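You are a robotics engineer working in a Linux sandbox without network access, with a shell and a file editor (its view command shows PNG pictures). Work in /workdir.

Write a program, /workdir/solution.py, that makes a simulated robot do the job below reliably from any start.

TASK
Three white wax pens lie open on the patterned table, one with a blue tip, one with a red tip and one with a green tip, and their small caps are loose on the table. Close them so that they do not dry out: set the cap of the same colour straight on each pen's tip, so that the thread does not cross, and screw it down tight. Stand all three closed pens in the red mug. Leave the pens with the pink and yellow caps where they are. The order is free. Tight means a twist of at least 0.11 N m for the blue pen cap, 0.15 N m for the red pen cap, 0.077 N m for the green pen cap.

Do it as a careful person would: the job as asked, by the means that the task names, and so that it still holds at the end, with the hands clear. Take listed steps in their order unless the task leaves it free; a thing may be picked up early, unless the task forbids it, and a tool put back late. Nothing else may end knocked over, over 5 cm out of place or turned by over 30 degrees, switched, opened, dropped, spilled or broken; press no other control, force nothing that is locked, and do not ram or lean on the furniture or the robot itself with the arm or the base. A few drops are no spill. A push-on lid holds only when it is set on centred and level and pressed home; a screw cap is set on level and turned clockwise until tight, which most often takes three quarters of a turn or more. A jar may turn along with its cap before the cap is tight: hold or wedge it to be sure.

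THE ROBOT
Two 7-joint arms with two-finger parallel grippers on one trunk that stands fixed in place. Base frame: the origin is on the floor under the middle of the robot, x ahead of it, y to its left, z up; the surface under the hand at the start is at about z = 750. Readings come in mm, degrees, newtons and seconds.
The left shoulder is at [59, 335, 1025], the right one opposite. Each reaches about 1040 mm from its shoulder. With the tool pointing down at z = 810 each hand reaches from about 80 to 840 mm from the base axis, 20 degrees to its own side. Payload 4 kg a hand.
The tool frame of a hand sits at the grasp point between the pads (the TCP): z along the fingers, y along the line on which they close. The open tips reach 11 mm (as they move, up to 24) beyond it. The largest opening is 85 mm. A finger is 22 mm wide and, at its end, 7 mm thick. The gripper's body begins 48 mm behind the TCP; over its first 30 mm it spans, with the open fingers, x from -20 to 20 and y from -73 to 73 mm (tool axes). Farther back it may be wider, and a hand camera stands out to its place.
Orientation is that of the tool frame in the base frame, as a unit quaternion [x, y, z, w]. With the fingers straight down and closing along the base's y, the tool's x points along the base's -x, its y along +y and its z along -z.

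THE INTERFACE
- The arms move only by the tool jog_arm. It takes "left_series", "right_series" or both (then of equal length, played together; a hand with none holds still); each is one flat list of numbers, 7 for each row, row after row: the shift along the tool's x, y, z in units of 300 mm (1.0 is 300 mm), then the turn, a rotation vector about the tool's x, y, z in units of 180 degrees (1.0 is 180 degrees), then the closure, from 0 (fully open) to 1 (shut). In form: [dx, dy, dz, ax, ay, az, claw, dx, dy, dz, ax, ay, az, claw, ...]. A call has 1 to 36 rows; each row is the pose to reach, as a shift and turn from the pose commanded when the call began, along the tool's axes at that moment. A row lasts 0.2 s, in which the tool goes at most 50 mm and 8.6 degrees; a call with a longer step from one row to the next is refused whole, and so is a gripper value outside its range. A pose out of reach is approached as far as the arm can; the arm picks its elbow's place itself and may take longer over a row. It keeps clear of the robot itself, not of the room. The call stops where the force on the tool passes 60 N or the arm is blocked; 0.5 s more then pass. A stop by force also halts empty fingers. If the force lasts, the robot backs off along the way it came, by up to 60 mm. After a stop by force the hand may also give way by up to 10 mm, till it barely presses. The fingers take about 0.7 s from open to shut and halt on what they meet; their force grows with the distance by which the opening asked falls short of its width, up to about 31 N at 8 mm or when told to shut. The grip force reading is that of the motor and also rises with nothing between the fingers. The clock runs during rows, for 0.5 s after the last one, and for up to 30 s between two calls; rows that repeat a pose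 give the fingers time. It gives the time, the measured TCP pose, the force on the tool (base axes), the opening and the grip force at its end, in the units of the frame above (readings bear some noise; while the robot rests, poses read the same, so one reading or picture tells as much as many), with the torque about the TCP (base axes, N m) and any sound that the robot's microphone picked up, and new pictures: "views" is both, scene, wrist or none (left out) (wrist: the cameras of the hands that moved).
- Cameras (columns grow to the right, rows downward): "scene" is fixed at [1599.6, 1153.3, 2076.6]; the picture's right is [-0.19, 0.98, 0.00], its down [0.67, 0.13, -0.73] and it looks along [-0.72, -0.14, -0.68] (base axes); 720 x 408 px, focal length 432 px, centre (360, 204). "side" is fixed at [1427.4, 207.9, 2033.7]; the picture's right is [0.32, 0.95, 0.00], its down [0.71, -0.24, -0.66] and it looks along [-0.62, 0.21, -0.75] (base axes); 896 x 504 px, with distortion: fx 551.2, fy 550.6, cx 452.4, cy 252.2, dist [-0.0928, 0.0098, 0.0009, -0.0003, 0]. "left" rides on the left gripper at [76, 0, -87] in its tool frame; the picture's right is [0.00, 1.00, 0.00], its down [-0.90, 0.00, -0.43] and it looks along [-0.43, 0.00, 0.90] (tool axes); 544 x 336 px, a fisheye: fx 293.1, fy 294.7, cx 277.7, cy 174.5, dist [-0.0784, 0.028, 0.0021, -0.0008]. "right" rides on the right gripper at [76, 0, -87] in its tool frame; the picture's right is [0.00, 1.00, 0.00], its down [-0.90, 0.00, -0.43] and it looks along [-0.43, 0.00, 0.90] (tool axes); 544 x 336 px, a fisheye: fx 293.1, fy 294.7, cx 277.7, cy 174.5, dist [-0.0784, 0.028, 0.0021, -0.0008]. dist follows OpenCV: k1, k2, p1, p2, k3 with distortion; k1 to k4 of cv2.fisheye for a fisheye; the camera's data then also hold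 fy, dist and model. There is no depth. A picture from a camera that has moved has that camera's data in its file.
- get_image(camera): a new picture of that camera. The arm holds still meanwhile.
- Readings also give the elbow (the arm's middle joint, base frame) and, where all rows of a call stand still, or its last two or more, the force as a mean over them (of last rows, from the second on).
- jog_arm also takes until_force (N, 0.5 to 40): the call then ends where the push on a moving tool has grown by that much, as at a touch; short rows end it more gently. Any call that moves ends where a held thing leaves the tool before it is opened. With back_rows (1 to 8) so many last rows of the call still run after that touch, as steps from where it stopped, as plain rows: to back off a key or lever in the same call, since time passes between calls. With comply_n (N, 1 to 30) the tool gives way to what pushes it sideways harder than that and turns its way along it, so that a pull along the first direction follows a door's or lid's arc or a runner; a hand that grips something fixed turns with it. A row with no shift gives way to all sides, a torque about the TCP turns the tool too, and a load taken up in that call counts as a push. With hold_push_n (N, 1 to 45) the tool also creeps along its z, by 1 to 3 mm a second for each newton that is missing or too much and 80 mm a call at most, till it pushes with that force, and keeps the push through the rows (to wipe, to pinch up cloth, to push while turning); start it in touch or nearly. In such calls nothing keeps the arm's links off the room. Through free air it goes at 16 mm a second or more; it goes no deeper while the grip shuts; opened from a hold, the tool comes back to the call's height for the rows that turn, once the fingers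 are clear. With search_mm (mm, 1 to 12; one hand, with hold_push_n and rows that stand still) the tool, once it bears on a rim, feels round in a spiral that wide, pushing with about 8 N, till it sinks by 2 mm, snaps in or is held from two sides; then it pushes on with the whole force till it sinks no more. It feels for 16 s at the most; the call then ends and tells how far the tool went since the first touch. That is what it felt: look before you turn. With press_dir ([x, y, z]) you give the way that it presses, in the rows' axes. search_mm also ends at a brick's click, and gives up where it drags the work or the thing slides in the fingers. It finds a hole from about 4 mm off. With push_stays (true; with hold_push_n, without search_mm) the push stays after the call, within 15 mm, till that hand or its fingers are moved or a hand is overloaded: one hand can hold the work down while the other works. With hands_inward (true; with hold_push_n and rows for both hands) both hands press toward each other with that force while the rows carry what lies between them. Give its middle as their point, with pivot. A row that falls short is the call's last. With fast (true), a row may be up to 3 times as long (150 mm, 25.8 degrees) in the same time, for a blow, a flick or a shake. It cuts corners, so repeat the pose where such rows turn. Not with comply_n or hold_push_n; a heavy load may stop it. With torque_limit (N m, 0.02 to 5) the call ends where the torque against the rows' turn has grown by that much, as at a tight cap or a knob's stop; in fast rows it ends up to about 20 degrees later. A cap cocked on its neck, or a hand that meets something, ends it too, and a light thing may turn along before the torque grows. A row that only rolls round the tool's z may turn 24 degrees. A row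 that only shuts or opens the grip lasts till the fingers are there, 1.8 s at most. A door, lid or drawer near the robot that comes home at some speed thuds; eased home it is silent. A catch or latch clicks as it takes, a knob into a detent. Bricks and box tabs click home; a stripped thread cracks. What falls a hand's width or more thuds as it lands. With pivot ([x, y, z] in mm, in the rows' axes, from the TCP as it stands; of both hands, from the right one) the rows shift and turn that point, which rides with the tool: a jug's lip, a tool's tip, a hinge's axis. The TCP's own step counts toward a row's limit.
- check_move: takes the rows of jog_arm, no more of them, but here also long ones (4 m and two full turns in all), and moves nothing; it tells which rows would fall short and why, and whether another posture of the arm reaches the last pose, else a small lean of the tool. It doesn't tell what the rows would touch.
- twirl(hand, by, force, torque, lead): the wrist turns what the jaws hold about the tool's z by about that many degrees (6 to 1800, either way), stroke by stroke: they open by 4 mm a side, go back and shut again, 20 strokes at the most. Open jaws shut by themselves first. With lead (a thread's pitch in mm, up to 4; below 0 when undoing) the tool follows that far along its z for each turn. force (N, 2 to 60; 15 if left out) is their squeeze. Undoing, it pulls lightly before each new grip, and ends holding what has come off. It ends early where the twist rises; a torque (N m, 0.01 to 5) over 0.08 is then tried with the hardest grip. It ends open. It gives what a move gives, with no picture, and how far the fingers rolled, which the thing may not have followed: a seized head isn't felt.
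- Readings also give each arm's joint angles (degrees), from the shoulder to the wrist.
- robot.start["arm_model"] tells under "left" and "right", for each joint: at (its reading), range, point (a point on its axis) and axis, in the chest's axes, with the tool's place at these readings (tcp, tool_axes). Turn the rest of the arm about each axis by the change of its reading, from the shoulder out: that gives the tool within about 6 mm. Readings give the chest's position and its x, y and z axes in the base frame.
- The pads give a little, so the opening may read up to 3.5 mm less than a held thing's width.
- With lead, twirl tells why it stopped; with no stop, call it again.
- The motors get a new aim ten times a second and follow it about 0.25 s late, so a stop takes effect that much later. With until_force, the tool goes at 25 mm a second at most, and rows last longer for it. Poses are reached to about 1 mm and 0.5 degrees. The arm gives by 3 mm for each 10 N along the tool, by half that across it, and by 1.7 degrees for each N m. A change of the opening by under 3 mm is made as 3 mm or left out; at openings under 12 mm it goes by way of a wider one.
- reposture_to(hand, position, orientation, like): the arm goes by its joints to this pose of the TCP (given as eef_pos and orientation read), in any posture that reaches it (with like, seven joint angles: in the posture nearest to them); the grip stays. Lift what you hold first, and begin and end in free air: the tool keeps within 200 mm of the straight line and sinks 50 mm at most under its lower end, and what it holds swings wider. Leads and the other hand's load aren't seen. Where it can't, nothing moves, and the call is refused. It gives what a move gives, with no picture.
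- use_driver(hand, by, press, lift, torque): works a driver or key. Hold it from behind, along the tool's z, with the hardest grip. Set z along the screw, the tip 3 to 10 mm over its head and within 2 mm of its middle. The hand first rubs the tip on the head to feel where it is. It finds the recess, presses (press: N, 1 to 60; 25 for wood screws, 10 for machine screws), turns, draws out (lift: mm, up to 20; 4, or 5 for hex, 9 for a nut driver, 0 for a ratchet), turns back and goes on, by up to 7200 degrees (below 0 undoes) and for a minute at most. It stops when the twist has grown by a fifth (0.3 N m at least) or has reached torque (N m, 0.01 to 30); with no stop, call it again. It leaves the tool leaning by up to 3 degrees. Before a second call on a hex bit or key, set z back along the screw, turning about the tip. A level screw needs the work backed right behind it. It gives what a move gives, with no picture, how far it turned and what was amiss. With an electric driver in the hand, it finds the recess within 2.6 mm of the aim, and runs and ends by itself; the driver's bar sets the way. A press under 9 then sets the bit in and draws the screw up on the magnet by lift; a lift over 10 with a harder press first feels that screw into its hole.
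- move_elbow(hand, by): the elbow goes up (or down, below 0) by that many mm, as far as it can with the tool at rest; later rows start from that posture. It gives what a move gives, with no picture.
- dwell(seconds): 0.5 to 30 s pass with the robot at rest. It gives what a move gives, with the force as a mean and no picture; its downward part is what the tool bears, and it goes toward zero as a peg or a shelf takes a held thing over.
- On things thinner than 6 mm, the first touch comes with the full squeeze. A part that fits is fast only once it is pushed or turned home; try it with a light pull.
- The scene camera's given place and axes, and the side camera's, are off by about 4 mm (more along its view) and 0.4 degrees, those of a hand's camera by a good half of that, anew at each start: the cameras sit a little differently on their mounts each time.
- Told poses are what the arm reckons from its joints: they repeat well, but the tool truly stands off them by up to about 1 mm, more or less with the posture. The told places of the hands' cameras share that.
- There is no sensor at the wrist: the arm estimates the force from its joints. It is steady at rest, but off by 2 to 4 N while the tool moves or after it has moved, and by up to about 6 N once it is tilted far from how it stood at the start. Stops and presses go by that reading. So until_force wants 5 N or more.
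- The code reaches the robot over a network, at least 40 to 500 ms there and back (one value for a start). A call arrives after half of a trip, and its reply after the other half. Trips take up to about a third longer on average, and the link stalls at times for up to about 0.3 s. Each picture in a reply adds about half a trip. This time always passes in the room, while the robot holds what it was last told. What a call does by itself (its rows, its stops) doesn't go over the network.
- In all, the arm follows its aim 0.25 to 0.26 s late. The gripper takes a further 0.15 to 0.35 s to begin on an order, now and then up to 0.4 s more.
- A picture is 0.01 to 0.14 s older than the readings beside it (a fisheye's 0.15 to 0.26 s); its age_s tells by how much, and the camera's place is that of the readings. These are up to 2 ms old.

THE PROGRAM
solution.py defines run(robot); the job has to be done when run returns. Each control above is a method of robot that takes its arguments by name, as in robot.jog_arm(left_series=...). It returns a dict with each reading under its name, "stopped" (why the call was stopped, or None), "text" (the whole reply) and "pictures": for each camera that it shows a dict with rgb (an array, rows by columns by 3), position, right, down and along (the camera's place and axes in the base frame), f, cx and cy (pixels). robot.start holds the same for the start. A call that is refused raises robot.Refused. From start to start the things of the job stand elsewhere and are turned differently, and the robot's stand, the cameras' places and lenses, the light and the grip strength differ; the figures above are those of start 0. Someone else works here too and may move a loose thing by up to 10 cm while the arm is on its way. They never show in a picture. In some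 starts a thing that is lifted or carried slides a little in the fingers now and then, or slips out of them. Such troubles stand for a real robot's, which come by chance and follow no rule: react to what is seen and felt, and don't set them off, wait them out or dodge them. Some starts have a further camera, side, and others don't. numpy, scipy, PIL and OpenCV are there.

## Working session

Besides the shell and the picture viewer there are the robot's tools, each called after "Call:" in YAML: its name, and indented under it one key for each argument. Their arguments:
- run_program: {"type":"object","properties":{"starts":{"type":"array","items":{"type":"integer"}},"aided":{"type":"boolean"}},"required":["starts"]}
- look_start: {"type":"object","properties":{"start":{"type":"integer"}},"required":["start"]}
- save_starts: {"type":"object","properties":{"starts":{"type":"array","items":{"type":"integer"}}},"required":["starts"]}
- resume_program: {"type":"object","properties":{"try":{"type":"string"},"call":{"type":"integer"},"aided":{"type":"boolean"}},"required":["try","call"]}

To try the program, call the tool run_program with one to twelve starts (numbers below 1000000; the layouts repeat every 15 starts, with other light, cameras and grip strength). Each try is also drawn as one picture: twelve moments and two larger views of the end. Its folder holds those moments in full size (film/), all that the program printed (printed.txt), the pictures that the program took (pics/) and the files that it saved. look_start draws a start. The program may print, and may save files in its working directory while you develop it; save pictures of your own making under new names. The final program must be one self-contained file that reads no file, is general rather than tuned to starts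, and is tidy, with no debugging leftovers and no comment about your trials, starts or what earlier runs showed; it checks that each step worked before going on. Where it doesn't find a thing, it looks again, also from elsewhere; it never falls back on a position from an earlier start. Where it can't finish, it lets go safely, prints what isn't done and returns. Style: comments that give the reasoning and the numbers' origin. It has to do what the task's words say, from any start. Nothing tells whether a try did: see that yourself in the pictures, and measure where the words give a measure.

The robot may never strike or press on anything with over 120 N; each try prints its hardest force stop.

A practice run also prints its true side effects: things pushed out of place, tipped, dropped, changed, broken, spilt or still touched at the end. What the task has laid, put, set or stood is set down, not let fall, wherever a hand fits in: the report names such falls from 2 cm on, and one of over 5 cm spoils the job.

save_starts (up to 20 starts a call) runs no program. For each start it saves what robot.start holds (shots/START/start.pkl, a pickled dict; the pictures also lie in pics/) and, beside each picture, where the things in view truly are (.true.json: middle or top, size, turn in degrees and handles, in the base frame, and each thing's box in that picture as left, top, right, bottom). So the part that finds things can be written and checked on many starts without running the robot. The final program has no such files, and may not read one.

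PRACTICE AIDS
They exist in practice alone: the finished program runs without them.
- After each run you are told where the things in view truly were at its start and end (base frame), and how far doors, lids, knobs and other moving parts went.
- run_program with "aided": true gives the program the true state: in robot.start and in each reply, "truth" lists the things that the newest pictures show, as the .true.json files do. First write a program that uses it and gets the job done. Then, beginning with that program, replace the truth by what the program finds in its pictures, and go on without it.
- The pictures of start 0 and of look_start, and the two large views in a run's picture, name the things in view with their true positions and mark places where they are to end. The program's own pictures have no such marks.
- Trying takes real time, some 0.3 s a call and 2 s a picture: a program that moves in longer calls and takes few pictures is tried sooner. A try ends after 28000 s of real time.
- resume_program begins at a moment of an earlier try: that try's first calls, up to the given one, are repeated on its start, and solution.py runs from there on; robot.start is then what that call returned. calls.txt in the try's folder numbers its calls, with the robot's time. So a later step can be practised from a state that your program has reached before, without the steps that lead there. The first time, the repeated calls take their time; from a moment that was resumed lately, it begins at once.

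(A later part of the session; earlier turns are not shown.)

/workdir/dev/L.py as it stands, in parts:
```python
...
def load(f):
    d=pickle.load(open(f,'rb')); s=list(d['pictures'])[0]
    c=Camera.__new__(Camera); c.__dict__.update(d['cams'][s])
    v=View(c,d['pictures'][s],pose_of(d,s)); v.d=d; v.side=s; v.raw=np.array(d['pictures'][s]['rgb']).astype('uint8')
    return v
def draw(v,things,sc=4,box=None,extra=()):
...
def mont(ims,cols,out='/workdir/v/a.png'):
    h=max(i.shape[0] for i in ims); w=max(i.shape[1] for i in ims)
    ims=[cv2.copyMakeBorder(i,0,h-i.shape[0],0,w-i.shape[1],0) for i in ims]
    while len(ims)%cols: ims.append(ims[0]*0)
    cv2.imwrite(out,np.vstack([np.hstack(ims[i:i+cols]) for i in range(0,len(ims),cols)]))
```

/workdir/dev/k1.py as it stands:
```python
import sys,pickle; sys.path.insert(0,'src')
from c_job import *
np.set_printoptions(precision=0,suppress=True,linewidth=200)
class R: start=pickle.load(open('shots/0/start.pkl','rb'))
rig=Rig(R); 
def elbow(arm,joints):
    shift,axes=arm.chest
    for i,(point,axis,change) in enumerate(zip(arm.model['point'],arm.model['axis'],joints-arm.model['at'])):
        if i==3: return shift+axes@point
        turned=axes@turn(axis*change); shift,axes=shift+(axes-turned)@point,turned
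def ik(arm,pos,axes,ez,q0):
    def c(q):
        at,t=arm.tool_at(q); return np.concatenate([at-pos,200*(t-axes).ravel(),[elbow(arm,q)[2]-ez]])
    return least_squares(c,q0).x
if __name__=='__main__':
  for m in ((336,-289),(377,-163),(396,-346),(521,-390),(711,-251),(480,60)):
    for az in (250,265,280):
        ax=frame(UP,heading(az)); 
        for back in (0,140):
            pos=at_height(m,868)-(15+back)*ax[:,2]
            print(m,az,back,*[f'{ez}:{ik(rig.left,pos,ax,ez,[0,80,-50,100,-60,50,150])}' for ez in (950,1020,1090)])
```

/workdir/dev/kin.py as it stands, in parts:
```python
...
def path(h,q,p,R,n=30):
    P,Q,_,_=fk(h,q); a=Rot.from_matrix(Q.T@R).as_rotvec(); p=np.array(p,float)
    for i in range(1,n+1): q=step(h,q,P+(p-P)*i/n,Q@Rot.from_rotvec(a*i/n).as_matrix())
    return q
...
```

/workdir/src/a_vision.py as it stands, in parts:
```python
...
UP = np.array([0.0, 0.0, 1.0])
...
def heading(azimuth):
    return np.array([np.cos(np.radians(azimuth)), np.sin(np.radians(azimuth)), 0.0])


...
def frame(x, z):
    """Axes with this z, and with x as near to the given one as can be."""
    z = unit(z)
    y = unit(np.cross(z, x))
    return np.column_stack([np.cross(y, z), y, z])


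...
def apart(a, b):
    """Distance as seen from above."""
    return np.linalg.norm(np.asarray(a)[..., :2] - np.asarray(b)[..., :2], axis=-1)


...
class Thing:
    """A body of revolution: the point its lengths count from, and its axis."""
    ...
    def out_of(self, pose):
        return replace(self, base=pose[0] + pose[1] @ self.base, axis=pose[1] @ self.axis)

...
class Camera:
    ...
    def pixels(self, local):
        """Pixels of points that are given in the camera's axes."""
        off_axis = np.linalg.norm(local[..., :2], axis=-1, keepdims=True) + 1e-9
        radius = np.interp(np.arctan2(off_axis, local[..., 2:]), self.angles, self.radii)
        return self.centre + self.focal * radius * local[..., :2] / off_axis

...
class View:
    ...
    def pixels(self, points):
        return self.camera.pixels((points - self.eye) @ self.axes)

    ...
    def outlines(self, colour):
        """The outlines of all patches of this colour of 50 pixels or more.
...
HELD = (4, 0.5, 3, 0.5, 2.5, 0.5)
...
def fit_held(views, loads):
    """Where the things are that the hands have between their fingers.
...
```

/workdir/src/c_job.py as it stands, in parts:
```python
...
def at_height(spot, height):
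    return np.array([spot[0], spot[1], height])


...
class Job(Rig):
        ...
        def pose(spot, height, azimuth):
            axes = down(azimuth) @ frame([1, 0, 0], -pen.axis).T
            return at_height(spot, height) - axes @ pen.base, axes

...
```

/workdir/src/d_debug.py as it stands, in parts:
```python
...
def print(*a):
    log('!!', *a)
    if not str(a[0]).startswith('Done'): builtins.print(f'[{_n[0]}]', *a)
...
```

```bash
cd /workdir; grep -c leant runs/020_*/log.txt; grep -c move_elbow runs/020_*/log.txt; awk '/\[22[0-9]\]/,/\[264\]/' runs/020_start7/log.txt | cut -c1-200 | head -120
```

```text
runs/020_start11/log.txt:0
runs/020_start3/log.txt:0
runs/020_start5/log.txt:0
runs/020_start7/log.txt:0
runs/020_start11/log.txt:0
runs/020_start3/log.txt:2
runs/020_start5/log.txt:3
runs/020_start7/log.txt:0
  [220] 588.0 reposture_to r [459.6  79.8 944.5] op 21.6 32.3 F [ 1.5 -1.2  1.2] [ 33  43 -26  66  18  75 122]
  [221] picture right
      see red cap [459.7  79.7 764. ] axis [0.0, 0.0, 1.0] m 0.99 ERR [-0.3 -0.3  0. ] yaw -90.0 tilt 0
  [222] 590.9 jog_arm r [460.   79.9 945.2] op 21.6 40.5 F [ 1.2 -1.1  1.4] [ 33  43 -26  66  18  75 123]
  [223] 592.9 jog_arm r [460.   79.2 837.6] op 21.6 40.5 F [-0.2  0.3  1.4] [ 33  49 -24  75  21  60 120]
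  [224] picture right
      see red cap [459.9  79.9 764. ] axis [0.0, 0.0, 1.0] m 0.99 ERR [-0.1 -0.1  0. ] yaw -90.0 tilt 0
  [225] 595.4 jog_arm r [460.1  79.3 837.7] op 21.6 40.5 F [-0.2  0.3  1.5] [ 33  49 -24  75  21  60 120]
  [226] 598.9 jog_arm r [459.4  80.3 783.4] op 21.6 40.5 F [-0.5 -0.3  2.1] [ 34  54 -23  77  23  54 118]
  [227] 600.8 jog_arm r [459.8  79.8 784.1] op 21.6 22.4 F [-0.7  0.7  1.1] [ 34  54 -23  77  23  54 118]
  [228] 602.7 jog_arm r [459.5  80.4 864.6] op 21.6 22.4 F [0.4 0.1 0.3] [ 33  48 -26  73  21  64 120]
== set_cap_on red cpu 45 real 994
  [229] picture left
      load red open pen [478.4 293.1 893.6] axis [-0.0, 0.01, 1.0] m 0.98 ERR [0.4 0.1 0.6] yaw 10.0 tilt 0 in hand [-42.2  -0.   16.9] [89.6  0.  -0.4]
  [230] picture right
      load red cap [461.2  80.3 843.9] axis [-0.0, 0.0, 1.0] m 0.97 ERR [ 1.2  0.3 -1.1] yaw -90.0 tilt 0 in hand [-1.8  0.  34.7] [  0.2  -0.  -89.8]
  [231] 605.3 reposture_to r [476.9  45.1 865.5] op 21.6 22.4 F [-0.4  1.1  0.2] [ 29  46 -25  76  20  63 119]
  [232] 607.4 jog_arm r [ 476.9   44.  1000.7] op 21.6 22.4 F [-0.1  0.4  1.3] [ 29  40 -28  62  17  83 122]
  [233] 610.4 jog_arm l [479.3  59.5 880.1] op 21.6 22.4 F [ 2.1 -0.9  1. ] [-41  90 -60 100 -30  43 135]
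  [234] 612.0 jog_arm r [476.6  43.9 991.2] op 21.6 22.4 F [0.6 0.6 2. ] [ 29  40 -28  63  18  81 122]
  [235] picture left
  [236] picture right
      sight red open pen [478.4  43.9 891.8] axis [-0.0, -0.02, 1.0] m 1.00 ERR [ 0.4 -0.1 -1.2] yaw 10.0 tilt 0 in hand [-43.8  -0.3  15. ] [89.  -0.1  1. ]
      sight red cap [478.1  43.7 970.7] axis [0.0, 0.0, 1.0] m 0.97 ERR [ 0.1 -0.3 -1.3] yaw -95.0 tilt 0 in hand [-1.6  0.1 34.5] [  0.   -0.1 -89.9]
   mouth 118.0: high 2.42 off 0.93 tilt 1.3
  [237] 615.0 jog_arm r [477.   42.1 988.7] op 21.6 22.4 F [-0.3  0.5  1.4] [ 28  39 -28  65  17  79 122]
  [238] picture left
  [239] picture right
      sight red open pen [478.7  44.  892. ] axis [-0.0, -0.03, 1.0] m 1.00 ERR [ 0.7  1.  -1. ] yaw 10.0 tilt 0 in hand [-43.6  -0.6  14.2] [88.4 -0.   1.6]
      sight red cap [478.5  42.2 968.3] axis [0.0, -0.01, 1.0] m 0.97 ERR [ 0.5  0.2 -0.7] yaw -95.0 tilt 1 in hand [-1.6  0.  34.4] [  0.1  -0.1 -89.8]
   mouth 118.0: high -0.16 off 0.07 tilt 0.8
  [240] 618.3 jog_arm r [476.5  42.1 971.5] op 21.6 22.4 F [0.1 0.3 2. ] [ 27  39 -28  68  17  75 121]
  [241] picture left
  [242] picture right
      sight red open pen [478.2  44.1 892.2] axis [0.0, -0.02, 1.0] m 1.00 ERR [ 0.2  1.1 -0.8] yaw 10.0 tilt 0 in hand [-43.4   0.1  14.4] [88.8 -0.1  1.2]
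      sight red cap [477.9  42.5 951.5] axis [-0.01, -0.03, 1.0] m 0.97 ERR [ 0.9  0.5 -0.5] yaw -95.0 tilt 2 in hand [-1.5  0.  34. ] [  0.6  -0.1 -89.4]
   mouth 101.0: high -0.20 off 0.32 tilt 0.7
  [243] 621.9 jog_arm r [477.   42.5 966.2] op 21.6 22.4 F [-0.4 -0.2  2. ] [ 26  40 -28  68  17  75 122]
  [244] picture left
  [245] picture right
      sight red open pen [478.1  43.7 892.9] axis [0.0, 0.0, 1.0] m 1.00 ERR [ 0.1 -0.3 -0.1] yaw 10.0 tilt 0 in hand [-42.7  -0.   16.3] [89.8 -0.1 -0.2]
      sight red cap [478.2  43.  946.2] axis [-0.01, -0.03, 1.0] m 0.97 ERR [ 0.2  0.  -0.8] yaw -95.0 tilt 2 in hand [-1.5  0.  34. ] [  0.9  -0.1 -89.1]
   mouth 94.5: high 0.35 off 0.39 tilt 2.0
  [246] 625.7 jog_arm r [477.3  44.3 958.6] op 21.6 22.4 F [ 1.4 -1.3  3.3] [ 28  42 -27  66  18  77 121]
  [247] picture left
  [248] picture right
      sight red open pen [477.5  43.6 893.4] axis [0.0, 0.02, 1.0] m 1.00 ERR [-0.5 -0.4  0.4] yaw 10.0 tilt 0 in hand [-41.7   0.4  17.5] [88.9 -0.1 -1.1]
      sight red cap [480.   43.9 936.5] axis [0.01, 0.01, 1.0] m 0.98 ERR [ 2.  -0.1 -2.5] yaw -95.0 tilt 0 in hand [-3.2 -0.  36. ] [  0.2  -0.  -89.8]
   mouth 87.3: high -2.71 off 2.28 tilt 1.0
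  [249] 629.0 jog_arm r [475.7  44.7 960.2] op 21.6 22.4 F [ 4.4 -1.8  0.2] [ 29  41 -27  66  18  78 120]
  [250] picture left
  [251] picture right
      sight red open pen [476.5  43.  894.7] axis [-0.0, 0.04, 1.0] m 1.00 ERR [-0.5 -1.   0.7] yaw 10.0 tilt 1 in hand [-41.8   0.   18.5] [88.2 -0.  -1.8]
      sight red cap [479.4  43.9 937.2] axis [0.02, 0.02, 1.0] m 0.98 ERR [ 3.4 -0.1 -3.8] yaw -95.0 tilt 1 in hand [-3.6  0.  37. ] [ -1.  -0. -89.]
   mouth 87.3: high -3.30 off 2.59 tilt 1.9
  [252] 635.5 jog_arm r [476.1  44.7 960. ] op 21.6 22.4 F [ 2.9 -1.4 -0.7] [ 29  42 -27  66  18  78 120]
  [253] 637.3 jog_arm r [472.7  45.4 964.5] op 21.6 22.4 F [ 4.3 -1.3  0.4] [ 31  41 -26  67  20  78 119]
  [254] picture left
  [255] picture right
      sight red open pen [475.9  42.6 893.9] axis [-0.0, 0.04, 1.0] m 1.00 ERR [-1.1 -0.4  0.9] yaw 10.0 tilt 1 in hand [-41.4   0.6  19.3] [87.6 -0.  -2.4]
      sight red cap [478.7  43.8 939.9] axis [0.02, 0.04, 1.0] m 0.98 ERR [ 4.7 -0.2 -5.1] yaw -96.0 tilt 3 in hand [-5.1  0.  38.8] [ -2.1  -0.1 -87.9]
   mouth 87.3: high 0.18 off 2.76 tilt 1.0
  [256] 643.9 jog_arm r [472.5  45.7 965.1] op 21.6 22.4 F [ 4.  -1.4  1.2] [ 31  41 -26  67  20  78 118]
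  [257] 645.5 jog_arm r [471.   45.9 964.1] op 21.6 22.4 F [ 5.5 -1.7  2.4] [ 31  40 -26  68  20  77 118]
  [258] picture left
  [259] picture right
      sight red open pen [475.2  42.7 893.2] axis [-0.0, 0.05, 1.0] m 1.00 ERR [-0.8 -1.3  1.2] yaw 10.0 tilt 1 in hand [-41.1   0.6  19.7] [87.1 -0.  -2.9]
      sight red cap [478.2  44.3 938.7] axis [0.01, 0.04, 1.0] m 0.98 ERR [ 5.2 -0.7 -6.3] yaw -95.0 tilt 4 in hand [-5.4  0.1 39.7] [ -3.1  -0.1 -86.9]
   mouth 87.3: high -0.29 off 3.00 tilt 1.2
  [260] 652.1 jog_arm r [470.5  45.7 964. ] op 21.6 22.4 F [ 5.5 -1.4  1.2] [ 31  40 -26  68  20  76 118]
  [261] 653.8 jog_arm r [468.8  45.8 964.2] op 21.6 22.4 F [ 7.9 -2.1  1.1] [ 32  40 -26  69  21  76 117]
  [262] picture left
  [263] picture right
      sight red open pen [473.7  42.3 893.7] axis [-0.01, 0.05, 1.0] m 1.00 ERR [-0.3 -0.7  0.7] yaw 10.0 tilt 1 in hand [-41.4   0.7  19.6] [87.3  0.  -2.7]
      sight red cap [477.1  43.6 938.3] axis [0.02, 0.05, 1.0] m 0.98 ERR [ 6.1 -1.4 -6.7] yaw -96.0 tilt 5 in hand [-5.8  0.  40.4] [ -4.2  -0.  -85.8]
   mouth 87.3: high -1.27 off 3.55 tilt 1.4
!! Trouble: the red cap does not go straight on
== back_off cpu 50 real 1073
  [264] 657.8 dwell r [469.   46.2 964.4] op 21.6 22.4 F [ 7.5 -2.7  1.6] [ 32  40 -26  69  21  76 117]
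```

```bash
cd /workdir && cat dev/L.py; ls dev; cat dev/x4.py
```

```text
import sys,pickle,numpy as np,cv2,glob,os
sys.path.insert(0,'/workdir/src')
from c_job import *
np.set_printoptions(precision=2,suppress=True,linewidth=200)
def pose_of(d,s): return np.array(d[s+'_eef_pos'],float),Rotation.from_quat(d[s+'_orientation']).as_matrix()
def load(f):
    d=pickle.load(open(f,'rb')); s=list(d['pictures'])[0]
    c=Camera.__new__(Camera); c.__dict__.update(d['cams'][s])
    v=View(c,d['pictures'][s],pose_of(d,s)); v.d=d; v.side=s; v.raw=np.array(d['pictures'][s]['rgb']).astype('uint8')
    return v
def draw(v,things,sc=4,box=None,extra=()):
    im=cv2.resize(v.raw[:,:,::-1],None,fx=sc,fy=sc,interpolation=cv2.INTER_CUBIC)
    for t in things:
        for rings in SHAPES[t.kind]+([[(0,11),(80,11)]] if t.kind.endswith('pen') else []):
            cv2.polylines(im,[np.int32(((v.hull(t.points(rings))+.5)*sc-.5).round())],True,(0,255,255),1)
    for o in extra:
        for p in o: cv2.circle(im,tuple(np.int32(((p+.5)*sc-.5).round()).tolist()),1,(255,0,255),-1)
    if box is not None:
        x,y,r=[int(a*sc) for a in box]; im=cv2.copyMakeBorder(im,r,r,r,r,0)[max(y,0):max(y,0)+2*r,max(x,0):max(x,0)+2*r]
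    return im
def mont(ims,cols,out='/workdir/v/a.png'):
    h=max(i.shape[0] for i in ims); w=max(i.shape[1] for i in ims)
    ims=[cv2.copyMakeBorder(i,0,h-i.shape[0],0,w-i.shape[1],0) for i in ims]
    while len(ims)%cols: ims.append(ims[0]*0)
    cv2.imwrite(out,np.vstack([np.hstack(ims[i:i+cols]) for i in range(0,len(ims),cols)]))
L.py
base0.py
base1.py
c1.py
c2.py
c_job_old.py
draw.py
e1.py
e2.py
e3.py
e4.py
e5.py
e6.py
e7.py
ed.py
k1.py
kin.py
m.py
mounts.pkl
mp.py
t1.py
t2.py
t3.py
t4.py
t5.py
t6.py
v1.py
v1_0.pkl
v1_30.pkl
v1s.py
v2.py
v3.py
v4.py
v5.py
v6.py
v7.py
w1.py
w2.py
w3.py
w4.py
w5.py
w6.py
w7.py
w8.py
x1.py
x2.py
x3.pkl
x3.py
x4.py
x5.py
x6.py
from L import *
ims=[]
for a in sys.argv[1:]:
    f,col,kinds=a.split(':'); kinds=kinds.replace('_',' ').split(',')
    v=load('/workdir/runs/'+f+'.pkl')
    ts=things_in(v,col,kinds)
    print(f,[(t.kind,t.base.round().tolist(),t.axis.round(1).tolist(),round(float(t.match),2),round(float(v.mean(v.white,t.points(BARREL))),2)) for t in ts])
    ims.append(draw(v,ts,1.4,extra=v.outlines(col)))
mont(ims,2)
```

```bash
cd /workdir/dev && cat > x7.py <<'E'
from L import *
ims=[]
run=sys.argv[1]
for n in map(int,sys.argv[2:]):
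    vl,vr=load(f'/workdir/runs/{run}/p{n:03d}.pkl'),load(f'/workdir/runs/{run}/p{n+1:03d}.pkl')
    L={s:Thing(**vl.d['loads'][s]) for s in ('left','right')}
    things,err=fit_held({'left':vl,'right':vr},{'left':(vl.pose,L['left'],HELD),'right':(vr.pose,L['right'],HELD)})
    print(n,things['left'].base,things['right'].base,err)
    for v in (vl,vr):
        e={'left':err,'right':0}
        ts=[things[s].out_of((w.pose[0]+e[s]-e[v.side],w.pose[1])) for s,w in (('left',vl),('right',vr))]
        x,y=v.pixels(ts[1].base)
        ims.append(draw(v,ts,3,(x,y,80),v.outlines(ts[0].colour)))
mont(ims[0::2]+ims[1::2],len(ims)//2)
E
python3 x7.py 020_start7 244 247 262
```

```text
244 [-41.88   0.05  15.94] [-1.53  0.05 34.  ] [ 0.03 -0.41 -0.87]
247 [-41.87   0.04  17.03] [-3.16 -0.   36.05] [-0.37 -0.43  0.21]
262 [-41.56   0.1   19.14] [-5.81  0.   40.42] [-0.64 -0.39  0.14]
```

View /workdir/v/a.png

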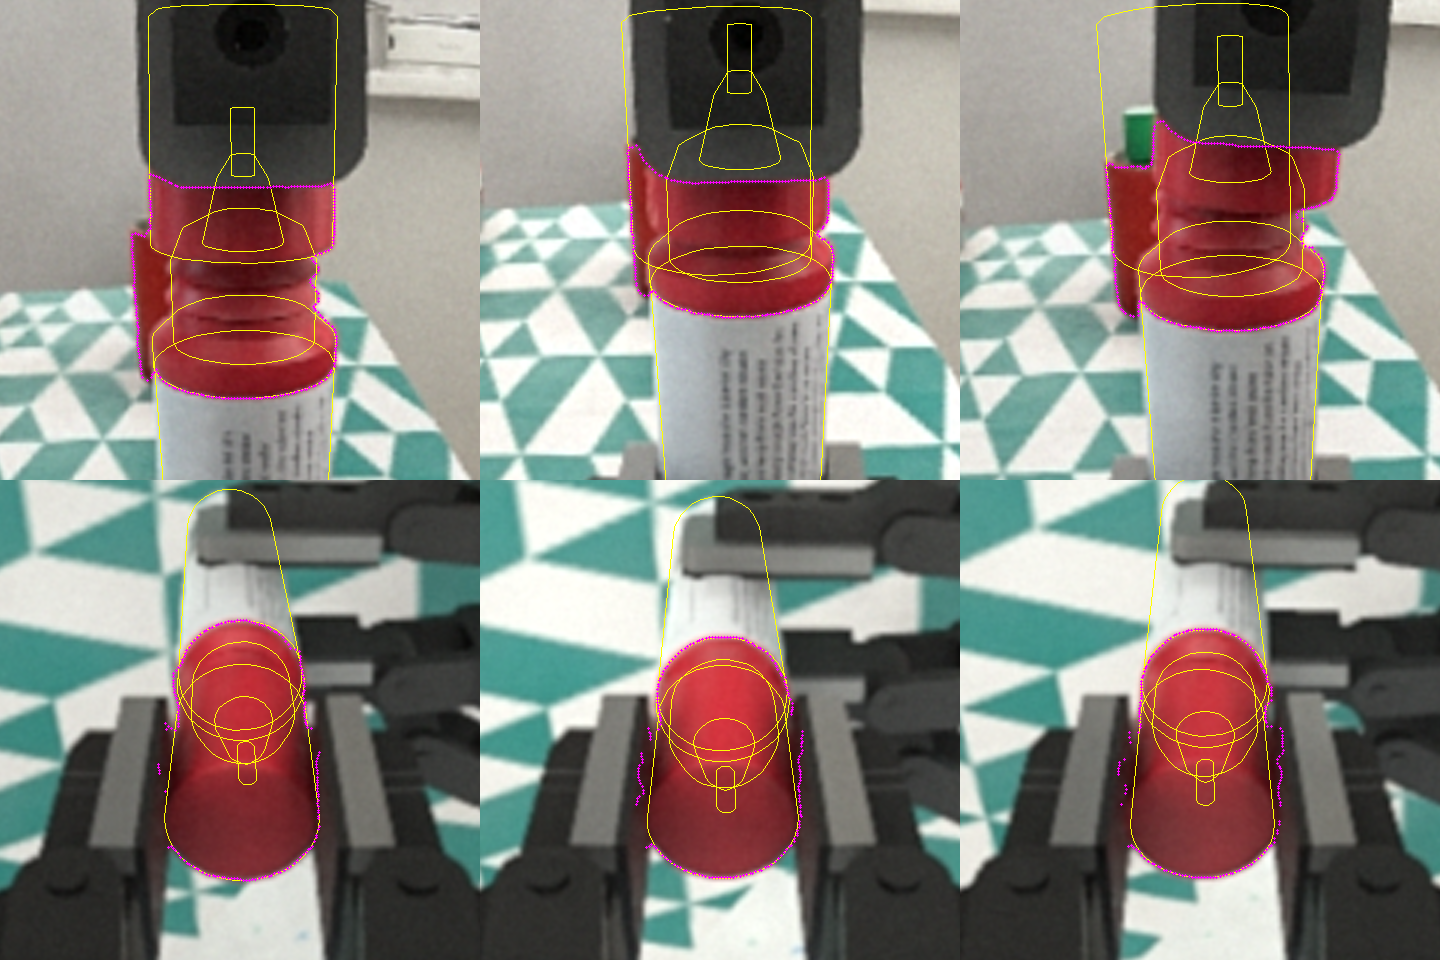

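```bash
cd /workdir && grep -n -B12 'not where it was seen' runs/020_start7/log.txt | cut -c1-190; grep 'see blue open' runs/020_start7/log.txt | head -8| cut -c1-190; echo; grep -B9 -A4 'was refused' runs/020_start11/log.txt | cut -c1-190; grep -B2 -A2 move_elbow runs/020_start3/log.txt | cut -c1-190 | head -12;  grep -B2 -A2 move_elbow runs/020_start5/log.txt | cut -c1-190 | head -6
```

```text
64-  [30] picture left
65-      see red open pen [484.7 179.7 761. ] axis [-1.0, 0.02, 0.0] m 0.99 ERR [-0.3 -0.3  0. ] yaw -90.0 tilt 90
66-      see green open pen [485.6 -19.6 761. ] axis [-1.0, -0.0, 0.0] m 0.99 ERR [0.6 0.4 0. ] yaw -90.0 tilt 90
67-      see red cap [459.9  80.3 764. ] axis [0.0, 0.0, 1.0] m 0.98 ERR [-0.1  0.3  0. ] yaw -90.0 tilt 0
68-      see blue cap [508.   59.4 761. ] axis [0.51, -0.86, 0.0] m 0.97 ERR [-0.   0.4  0. ] yaw -150.0 tilt 90
69-  [31] 111.3 reposture_to l [ 659.9  160.1 1009.9] op 85.1 84.7 F [ 0.1 -0.7  0.4] [  8  50 -26  40  20  93 141]
70-  [32] picture left
71-      see blue open pen [802.1  11.7 761. ] axis [0.93, 0.38, 0.0] m 0.93 ERR [ 3.1 -1.3  0. ] yaw 110.0 tilt 90
72-== pick_up the blue open pen cpu 15 real 216
73-  [33] 116.2 reposture_to l [ 390.1  329.7 1010.1] op 85.1 84.7 F [-0.6 -1.3  0.4] [-48  11 -56 106  10  68 158]
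74-  [34] 120.0 reposture_to r [715.8 -23.5 944.4] op 85.1 84.7 F [ 0.2 -1.4  1. ] [ 10  58 -48  46  45  73 158]
75-  [35] picture right
76:!! Trouble: the blue open pen is not where it was seen
      see blue open pen [802.1  11.7 761. ] axis [0.93, 0.38, 0.0] m 0.93 ERR [ 3.1 -1.3  0. ] yaw 110.0 tilt 90
      see blue open pen [802.   12.5 761. ] axis [0.93, 0.38, 0.0] m 0.93 ERR [ 3.  -0.5  0. ] yaw 110.0 tilt 90
      see blue open pen [799.9  13.3 761. ] axis [0.94, 0.33, 0.0] m 0.95 ERR [0.9 0.3 0. ] yaw 110.0 tilt 90
      see blue open pen [799.7  13.1 761. ] axis [0.94, 0.35, 0.0] m 0.94 ERR [0.7 0.1 0. ] yaw 110.0 tilt 90
      see blue open pen [798.6  13.5 761. ] axis [0.94, 0.34, 0.0] m 0.91 ERR [-0.4  0.5  0. ] yaw 110.0 tilt 90
      see blue open pen [799.4  13.5 761. ] axis [0.94, 0.35, 0.0] m 0.96 ERR [0.4 0.5 0. ] yaw 110.0 tilt 90

      see green cap [510.6  60.6 764. ] axis [-0.0, -0.0, -1.0] m 0.98 ERR [-0.4 -0.4  0. ] yaw 117.0 tilt 178
      see red open pen [386.8 226.6 761. ] axis [-1.0, 0.05, 0.0] m 0.87 ERR [ 1.8 -3.4  0. ] yaw -90.0 tilt 90
  [162] 426.1 jog_arm r [543.2   5.5 800.6] op 21.6 40.3 F [-1.4  0.3 -0.8] [ -2  74 -27  62 -32  73 125]
  [163] 429.4 jog_arm r [518.4  46.  772.9] op 21.6 40.3 F [-2.1 -1.5  0.2] [  2  75 -27  66 -34  67 127]
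  [164] 431.0 jog_arm r [518.5  46.  772.9] op 21.6 22.1 F [-2.1 -1.4  0.1] [  2  75 -27  66 -34  67 127]
  [165] 432.6 jog_arm r [518.3  46.6 866.1] op 21.6 22.1 F [-0.4 -1.6 -0.7] [  1  66 -28  68 -34  70 121]
== put_down right cpu 40 real 795
  [166] 434.4 jog_arm l [479.7 391.9 879.3] op 21.6 22.1 F [ 1.7 -1.1 -1.3] [-63  86 -51  71 -16  93 125]
  [167] 436.0 jog_arm r [518.4  46.4 945. ] op 21.6 22.1 F [-1.2 -0.9  1.7] [  1  58 -28  66 -36  76 115]
!! Trouble: reposture_to was refused: it found no way there; nothing moved
== back_off cpu 40 real 802
  [169] 438.3 dwell r [518.3  46.4 944.8] op 21.6 22.1 F [-1.3 -0.8  1.7] [  1  58 -28  66 -36  76 115]
  [170] 439.9 jog_arm r [529.3  27.8 957.6] op 21.6 22.1 F [-2.3  0.4 -0.6] [ -1  58 -28  64 -35  79 114]
== put_down right cpu 40 real 809
  [136] 353.8 jog_arm r [ 520.1 -398.   945.8] op 22.0 22.5 F [ 1.3 -2.4  0.2] [-31  31 -29  89  10  65   6]
  [137] 355.5 jog_arm l [ 518.  -371.8  868.1] op 31.5 22.5 F [-3.8 -3.2  2.4] [ 14 111 -95  69 -36   4 148]
  [138] 357.6 move_elbow l [ 518.  -371.8  868.2] op 31.5 22.5 F [-0.6 -1.   1.6] [ 14 107 -88  69 -69   8 174] left hand out of reach, approached as far as the arm can: row 1
  [139] 359.6 jog_arm l [ 505.6 -231.5  867.7] op 31.5 22.5 F [-3.  -4.1  2. ] [ -7 113 -89  91 -61   1 174]
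== stand_in_mug the red mug cpu 33 real 679
--
  [144] 370.6 jog_arm r [ 501.1 -399.3  877.4] op 31.5 32.5 F [ 0.1 -1.5  0.5] [-26  32 -25 100  17  51  -1]
  [145] 372.4 jog_arm r [ 501.8 -399.2  907.6] op 31.5 32.5 F [-0.5 -1.4  0.6] [-26  30 -26  98  15  56   0]
  [146] 373.4 move_elbow l [ 505.6 -231.9  867.7] op 31.5 32.5 F [-3.1 -5.1  2.4] [ -7 113 -89  91 -61   1 174] left hand out of reach, approached as far as the arm can: row 1
  [147] 375.1 jog_arm l [ 505.6 -231.8  945.3] op 31.5 32.5 F [-3.  -2.5  2.2] [ -7 107 -94  95 -47  -6 153]
  [148] 380.2 reposture_to l [ 389.8  329.8 1009.9] op 31.5 32.5 F [-2.2 -0.1  1.5] [-49  12 -57 106  10  68 158]
      see red mug [ 709.  -249.1  757. ] axis [0.0, 0.0, 1.0] m 0.90 ERR [-2.   1.9  0. ] yaw 75.0 tilt None
      in mug
  [217] 494.0 move_elbow l [ 705.7 -244.2  926.8] op 21.6 40.0 F [ 2.2  2.8 -0.4] [  2  94 -76  70  63 -16  25]
  [218] 495.2 jog_arm l [ 703.1 -236.4  928.2] op 21.6 40.0 F [ 2.4  1.1 -0.9] [  1  94 -76  71  63 -17  25]
  [219] 498.8 jog_arm l [ 703.2 -236.4  868.4] op 21.6 40.0 F [ 2.4  2.9 -0.9] [  1 101 -77  68  75 -17  20]
--
```

```bash
cd /workdir/dev && python3 x4.py 020_start7/p035:blue:open_pen,cap; sed -n 76,135p ../runs/020_start7/log.txt | grep -v 'see red\|see green\|blue cap'| cut -c1-170
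```

```text
020_start7/p035 [('open pen', [683.0, 59.0, 761.0], [0.7, -0.7, 0.0], 0.62, 1.0)]
!! Trouble: the blue open pen is not where it was seen
== back_off cpu 16 real 232
  [36] 123.3 dwell r [716.  -23.8 944.7] op 85.1 84.7 F [ 0.1 -1.5  1. ] [ 10  58 -48  46  45  73 158]
  [37] 125.6 jog_arm r [716.  -23.7 944.7] op 85.1 40.0 F [ 0.1 -1.5  1. ] [ 10  58 -48  46  45  73 158]
  [38] 127.4 jog_arm r [709.  -26.1 969. ] op 85.1 40.0 F [ 1.7 -1.   1. ] [ 10  56 -49  46  44  75 159]
  [39] 129.5 jog_arm l [ 390.1  329.8 1010. ] op 40.0 40.0 F [-0.3 -1.   0.1] [-48  11 -56 106  10  68 158]
  [40] 133.3 reposture_to r [ 389.7 -329.9 1009.9] op 40.0 40.0 F [ 2.2 -0.6  2.2] [-48  11 -56 106  10  68 159]
  [41] 137.4 reposture_to l [ 660.5    0.1 1010. ] op 40.0 40.0 F [ 0.2 -0.4  0.7] [ 18  46 -27  49  21  73 126]
  [42] 139.7 jog_arm l [ 660.2    0.1 1009.9] op 85.1 40.0 F [-0.7  0.3  0.5] [ 19  46 -27  49  22  73 126]
  [43] picture left
      see blue open pen [802.   12.5 761. ] axis [0.93, 0.38, 0.0] m 0.93 ERR [ 3.  -0.5  0. ] yaw 110.0 tilt 90
== pick_up the blue open pen cpu 16 real 258
  [44] 145.1 reposture_to l [ 389.8  330.2 1010. ] op 85.1 40.0 F [-0.8  0.3 -0.8] [-48  12 -56 106  10  68 159]
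  [45] 154.8 reposture_to r [715.7 -22.9 945.4] op 85.1 40.0 F [ 0.6 -0.4  1.1] [ 18  53 -22  46  21  67 -12]
  [46] picture right
      see blue open pen [799.9  13.3 761. ] axis [0.94, 0.33, 0.0] m 0.95 ERR [0.9 0.3 0. ] yaw 110.0 tilt 90
  [47] 158.8 jog_arm r [742.3  -6.8 829.8] op 85.1 40.0 F [ 0.5 -0.3  0.7] [ 19  63 -20  46  24  58 -17]
  [48] picture right
      see blue open pen [799.7  13.1 761. ] axis [0.94, 0.35, 0.0] m 0.94 ERR [0.7 0.1 0. ] yaw 110.0 tilt 90
  [49] 162.6 jog_arm r [742.   -6.7 945.6] op 85.1 40.0 F [-0.6 -0.7  0.6] [ 21  59 -21  34  21  73 -13]
  [50] 172.3 reposture_to r [ 390.1 -329.8 1009.6] op 85.1 40.0 F [ 0.7 -0.4  2.1] [-51  12 -60 106  12  68 156]
  [51] 183.8 reposture_to l [746.   42.5 944.8] op 85.1 40.0 F [0.8 1.2 1.4] [ 14  58 -25  36  17  72 -49]
  [52] picture left
      see blue open pen [798.6  13.5 761. ] axis [0.94, 0.34, 0.0] m 0.91 ERR [-0.4  0.5  0. ] yaw 110.0 tilt 90
  [53] 188.7 jog_arm l [746.   42.5 945. ] op 40.5 40.0 F [0.8 1.1 1.4] [ 14  58 -25  37  17  72 -49]
  [54] 190.8 jog_arm l [770.2  22.  833.6] op 40.5 40.0 F [ 0.2  1.2 -0.8] [ 16  68 -22  36  18  63 -48]
  [55] picture left
      see blue open pen [799.4  13.5 761. ] axis [0.94, 0.35, 0.0] m 0.96 ERR [0.4 0.5 0. ] yaw 110.0 tilt 90
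  [56] 193.6 jog_arm l [770.4  22.5 833.8] op 40.5 40.0 F [ 1.   1.1 -0.6] [ 16  68 -23  36  18  63 -49]
  [57] 197.3 jog_arm l [782.4  12.4 781.6] op 40.5 40.0 F [-0.9  0.9  0.5] [ 17  74 -22  29  17  63 -48]
  [58] 199.4 jog_arm l [782.4  12.4 781.8] op 22.4 40.0 F [-0.9  0.7  0.9] [ 17  74 -22  29  17  63 -48]
  [59] 201.3 jog_arm l [764.6  27.6 864.5] op 22.4 40.0 F [-0.3  2.   0.9] [ 15  65 -24  35  19  67 -49]
== present_pen blue cpu 22 real 334
  [60] 208.7 reposture_to l [480.5 302.2 880.2] op 22.4 40.0 F [ 0.5  0.4 -0.1] [-15  30 -26 105  16  50  76]
  [61] 212.4 jog_arm l [479.7 302.7 879.4] op 22.4 40.0 F [ 1.9 -1.5 -0.8] [-59  85 -51  84 -20  79 129]
  [62] 225.5 reposture_to r [548.1 -24.4 945.2] op 22.4 40.0 F [-0.5 -0.1  1.3] [  5  46 -25  67 -13  72 -81]
  [63] picture right
  [64] 229.6 jog_arm r [526.9  27.1 824.7] op 22.4 40.0 F [ 0.9 -0.2  1.3] [ 11  56 -24  72 -12  58 -77]
  [65] picture right
  [66] 232.6 jog_arm r [526.9  27.1 824.5] op 22.4 40.0 F [ 0.8 -0.1  1.1] [ 10  56 -24  72 -13  58 -78]
  [67] 236.1 jog_arm r [513.1  50.4 777.6] op 22.4 40.0 F [-0.3 -0.6  1.9] [ 12  60 -24  75 -12  51 -78]
  [68] 238.0 jog_arm r [513.2  50.4 777.8] op 22.4 22.4 F [-0.2 -0.6  2. ] [ 12  60 -24  75 -12  51 -78]
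  [69] 239.8 jog_arm r [513.1  50.2 865.1] op 22.4 22.4 F [-0.7  0.4  1.3] [ 13  52 -24  72 -13  60 -81]
== put_down right cpu 25 real 393
  [70] 241.4 jog_arm l [479.  315.1 879.5] op 22.4 22.4 F [ 2.3 -1.   0.6] [-60  85 -51  82 -19  81 128]
  [71] 243.3 jog_arm r [513.1  50.3 945.3] op 22.4 22.4 F [ 1.  -0.5 -0.5] [ 13  46 -24  67 -14  70 -85]
  [72] 255.2 reposture_to r [517.8  85.5 945.4] op 22.4 22.4 F [0.3 0.3 1.2] [  6  59 -26  64 -38  75 113]
  [73] 257.5 jog_arm r [519.   85.9 798.3] op 22.4 22.4 F [0.  1.4 0.9] [  6  72 -25  64 -38  66 124]
  [74] 260.2 jog_arm r [518.6  85.4 773.8] op 22.4 22.4 F [1.2 0.3 5.5] [  6  76 -25  62 -37  67 126]
  [75] 262.3 jog_arm r [518.5  85.4 772.8] op 22.4 40.5 F [0.9 0.9 3.4] [  6  76 -25  62 -37  67 126]
  [76] 264.0 jog_arm r [542.4  44.3 800.4] op 22.4 40.5 F [0.5 1.1 1.1] [  3  74 -23  60 -37  73 125]
```

View /workdir/v/a.png

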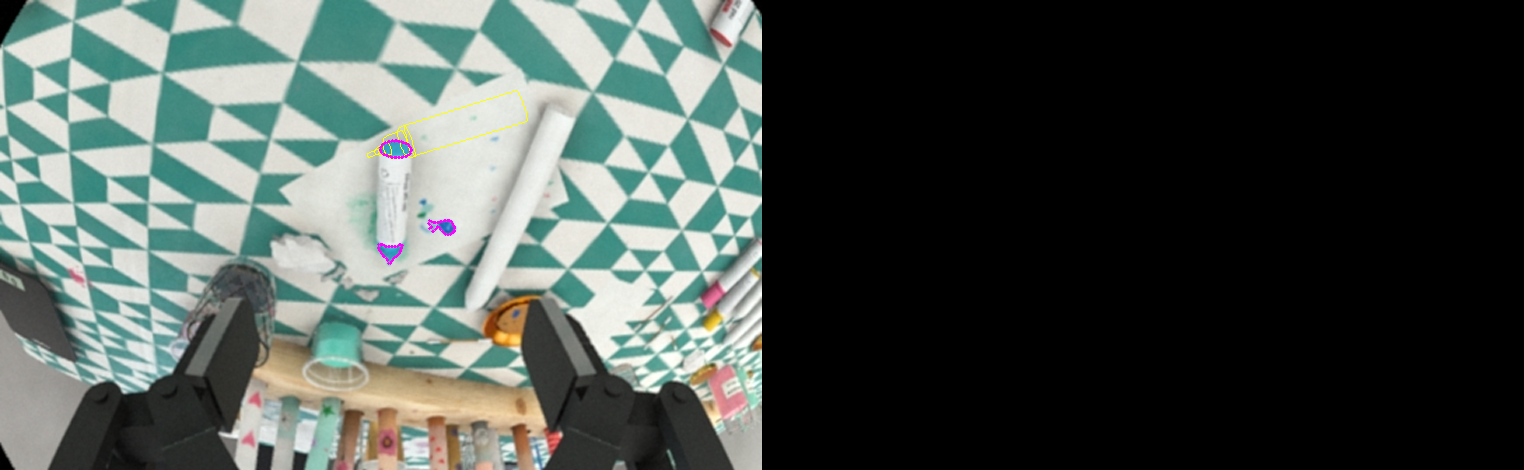

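```bash
cd /workdir && cat > dev/k2.py <<'E'
import sys; sys.path.insert(0,'dev')
from k1 import *
for lim in (620,655):
  print(lim)
  for m in ((300,-250),(336,-289),(377,-163),(396,-346),(350,-430),(521,-390),(476,-366),(500,-470),(620,-350),(711,-251),(790,-250),(670,-169)):
        az=next((a for a in range(235,315,5) if apart(at_height(m,0)-310*heading(a),rig.left.shoulder)<lim),315)
        ax=frame(UP,heading(az)); 
        print(m,az,*[f'{ik(rig.left,at_height(m,868)-(15+back)*ax[:,2],ax,950,[0,80,-50,100,-60,50,150])}' for back in (0,140)])
E
python3 dev/k2.py
```

```text
620
(300, -250) 235 [  3. 101. -75.  82. -11.  40. 116.] [-11. 101. -75.  79.  -3.  56. 110.]
(336, -289) 235 [  9. 101. -77.  69. -10.  47. 113.] [ -4. 101. -77.  66.  -4.  61. 109.]
(377, -163) 235 [ -7. 101. -76.  77.  -4.  54. 110.] [-16. 101. -77.  66.   0.  74. 107.]
(396, -346) 245 [ 13. 101. -77.  62. -16.  41. 116.] [ -2. 101. -77.  67.  -9.  50. 112.]
(350, -430) 250 [ 23. 101. -77.  62. -30.  28. 127.] [  4. 101. -76.  77. -22.  31. 123.]
(521, -390) 275 [ 15. 101. -77.  68. -83.  16. 179.] [ -5. 101. -73.  90. -91.  17. 192.]
(476, -366) 260 [ 13. 101. -77.  63. -30.  27. 128.] [ -6. 101. -76.  77. -22.  31. 124.]
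(500, -470) 290 [ 29. 101. -77.  66.  34. -31.  57.] [  13.  101.  -72.   97. -150.   47.  247.]
(620, -350) 285 [ 11. 101. -77.  64. -93.  16. 188.] [  -8.  101.  -74.   90. -109.   19.  209.]
(711, -251) 295 [   1.  101.  -77.   68. -105.   17.  200.] [ -18.  101.  -73.   93. -118.   21.  218.]
(790, -250) 315 [ 10. 101. -77.  61.  32. -32.  58.] [  -6.  101.  -73.   94. -153.   49.  248.]
(670, -169) 275 [ -9. 101. -77.  62. -22.  34. 120.] [-26. 101. -76.  72. -14.  39. 116.]
655
(300, -250) 235 [  3. 101. -75.  82. -11.  40. 116.] [-11. 101. -75.  79.  -3.  56. 110.]
(336, -289) 235 [  9. 101. -77.  69. -10.  47. 113.] [ -4. 101. -77.  66.  -4.  61. 109.]
(377, -163) 235 [ -7. 101. -76.  77.  -4.  54. 110.] [-16. 101. -77.  66.   0.  74. 107.]
(396, -346) 240 [ 16. 101. -78.  53. -12.  51. 111.] [  3. 101. -78.  55.  -7.  62. 109.]
(350, -430) 245 [ 25. 101. -78.  55. -21.  37. 118.] [  8. 101. -77.  66. -14.  42. 115.]
(521, -390) 265 [ 16. 101. -78.  55. -33.  27. 128.] [ -3. 101. -76.  74. -28.  27. 128.]
(476, -366) 255 [ 15. 101. -78.  55. -21.  37. 118.] [ -3. 101. -77.  67. -14.  42. 115.]
(500, -470) 275 [ 26. 101. -78.  55. -81.  16. 174.] [   6.  101.  -75.   84. -106.   18.  205.]
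(620, -350) 275 [ 13. 101. -78.  52. -37.  25. 132.] [ -8. 101. -76.  74. -37.  23. 136.]
(711, -251) 285 [  2. 101. -78.  56. -44.  22. 138.] [-18. 101. -75.  78. -44.  20. 144.]
(790, -250) 305 [   7.  101.  -78.   56. -118.   19.  209.] [ -12.  101.  -74.   88. -137.   28.  234.]
(670, -169) 270 [ -6. 101. -78.  54. -16.  44. 114.] [-22. 101. -77.  61. -10.  51. 111.]
```

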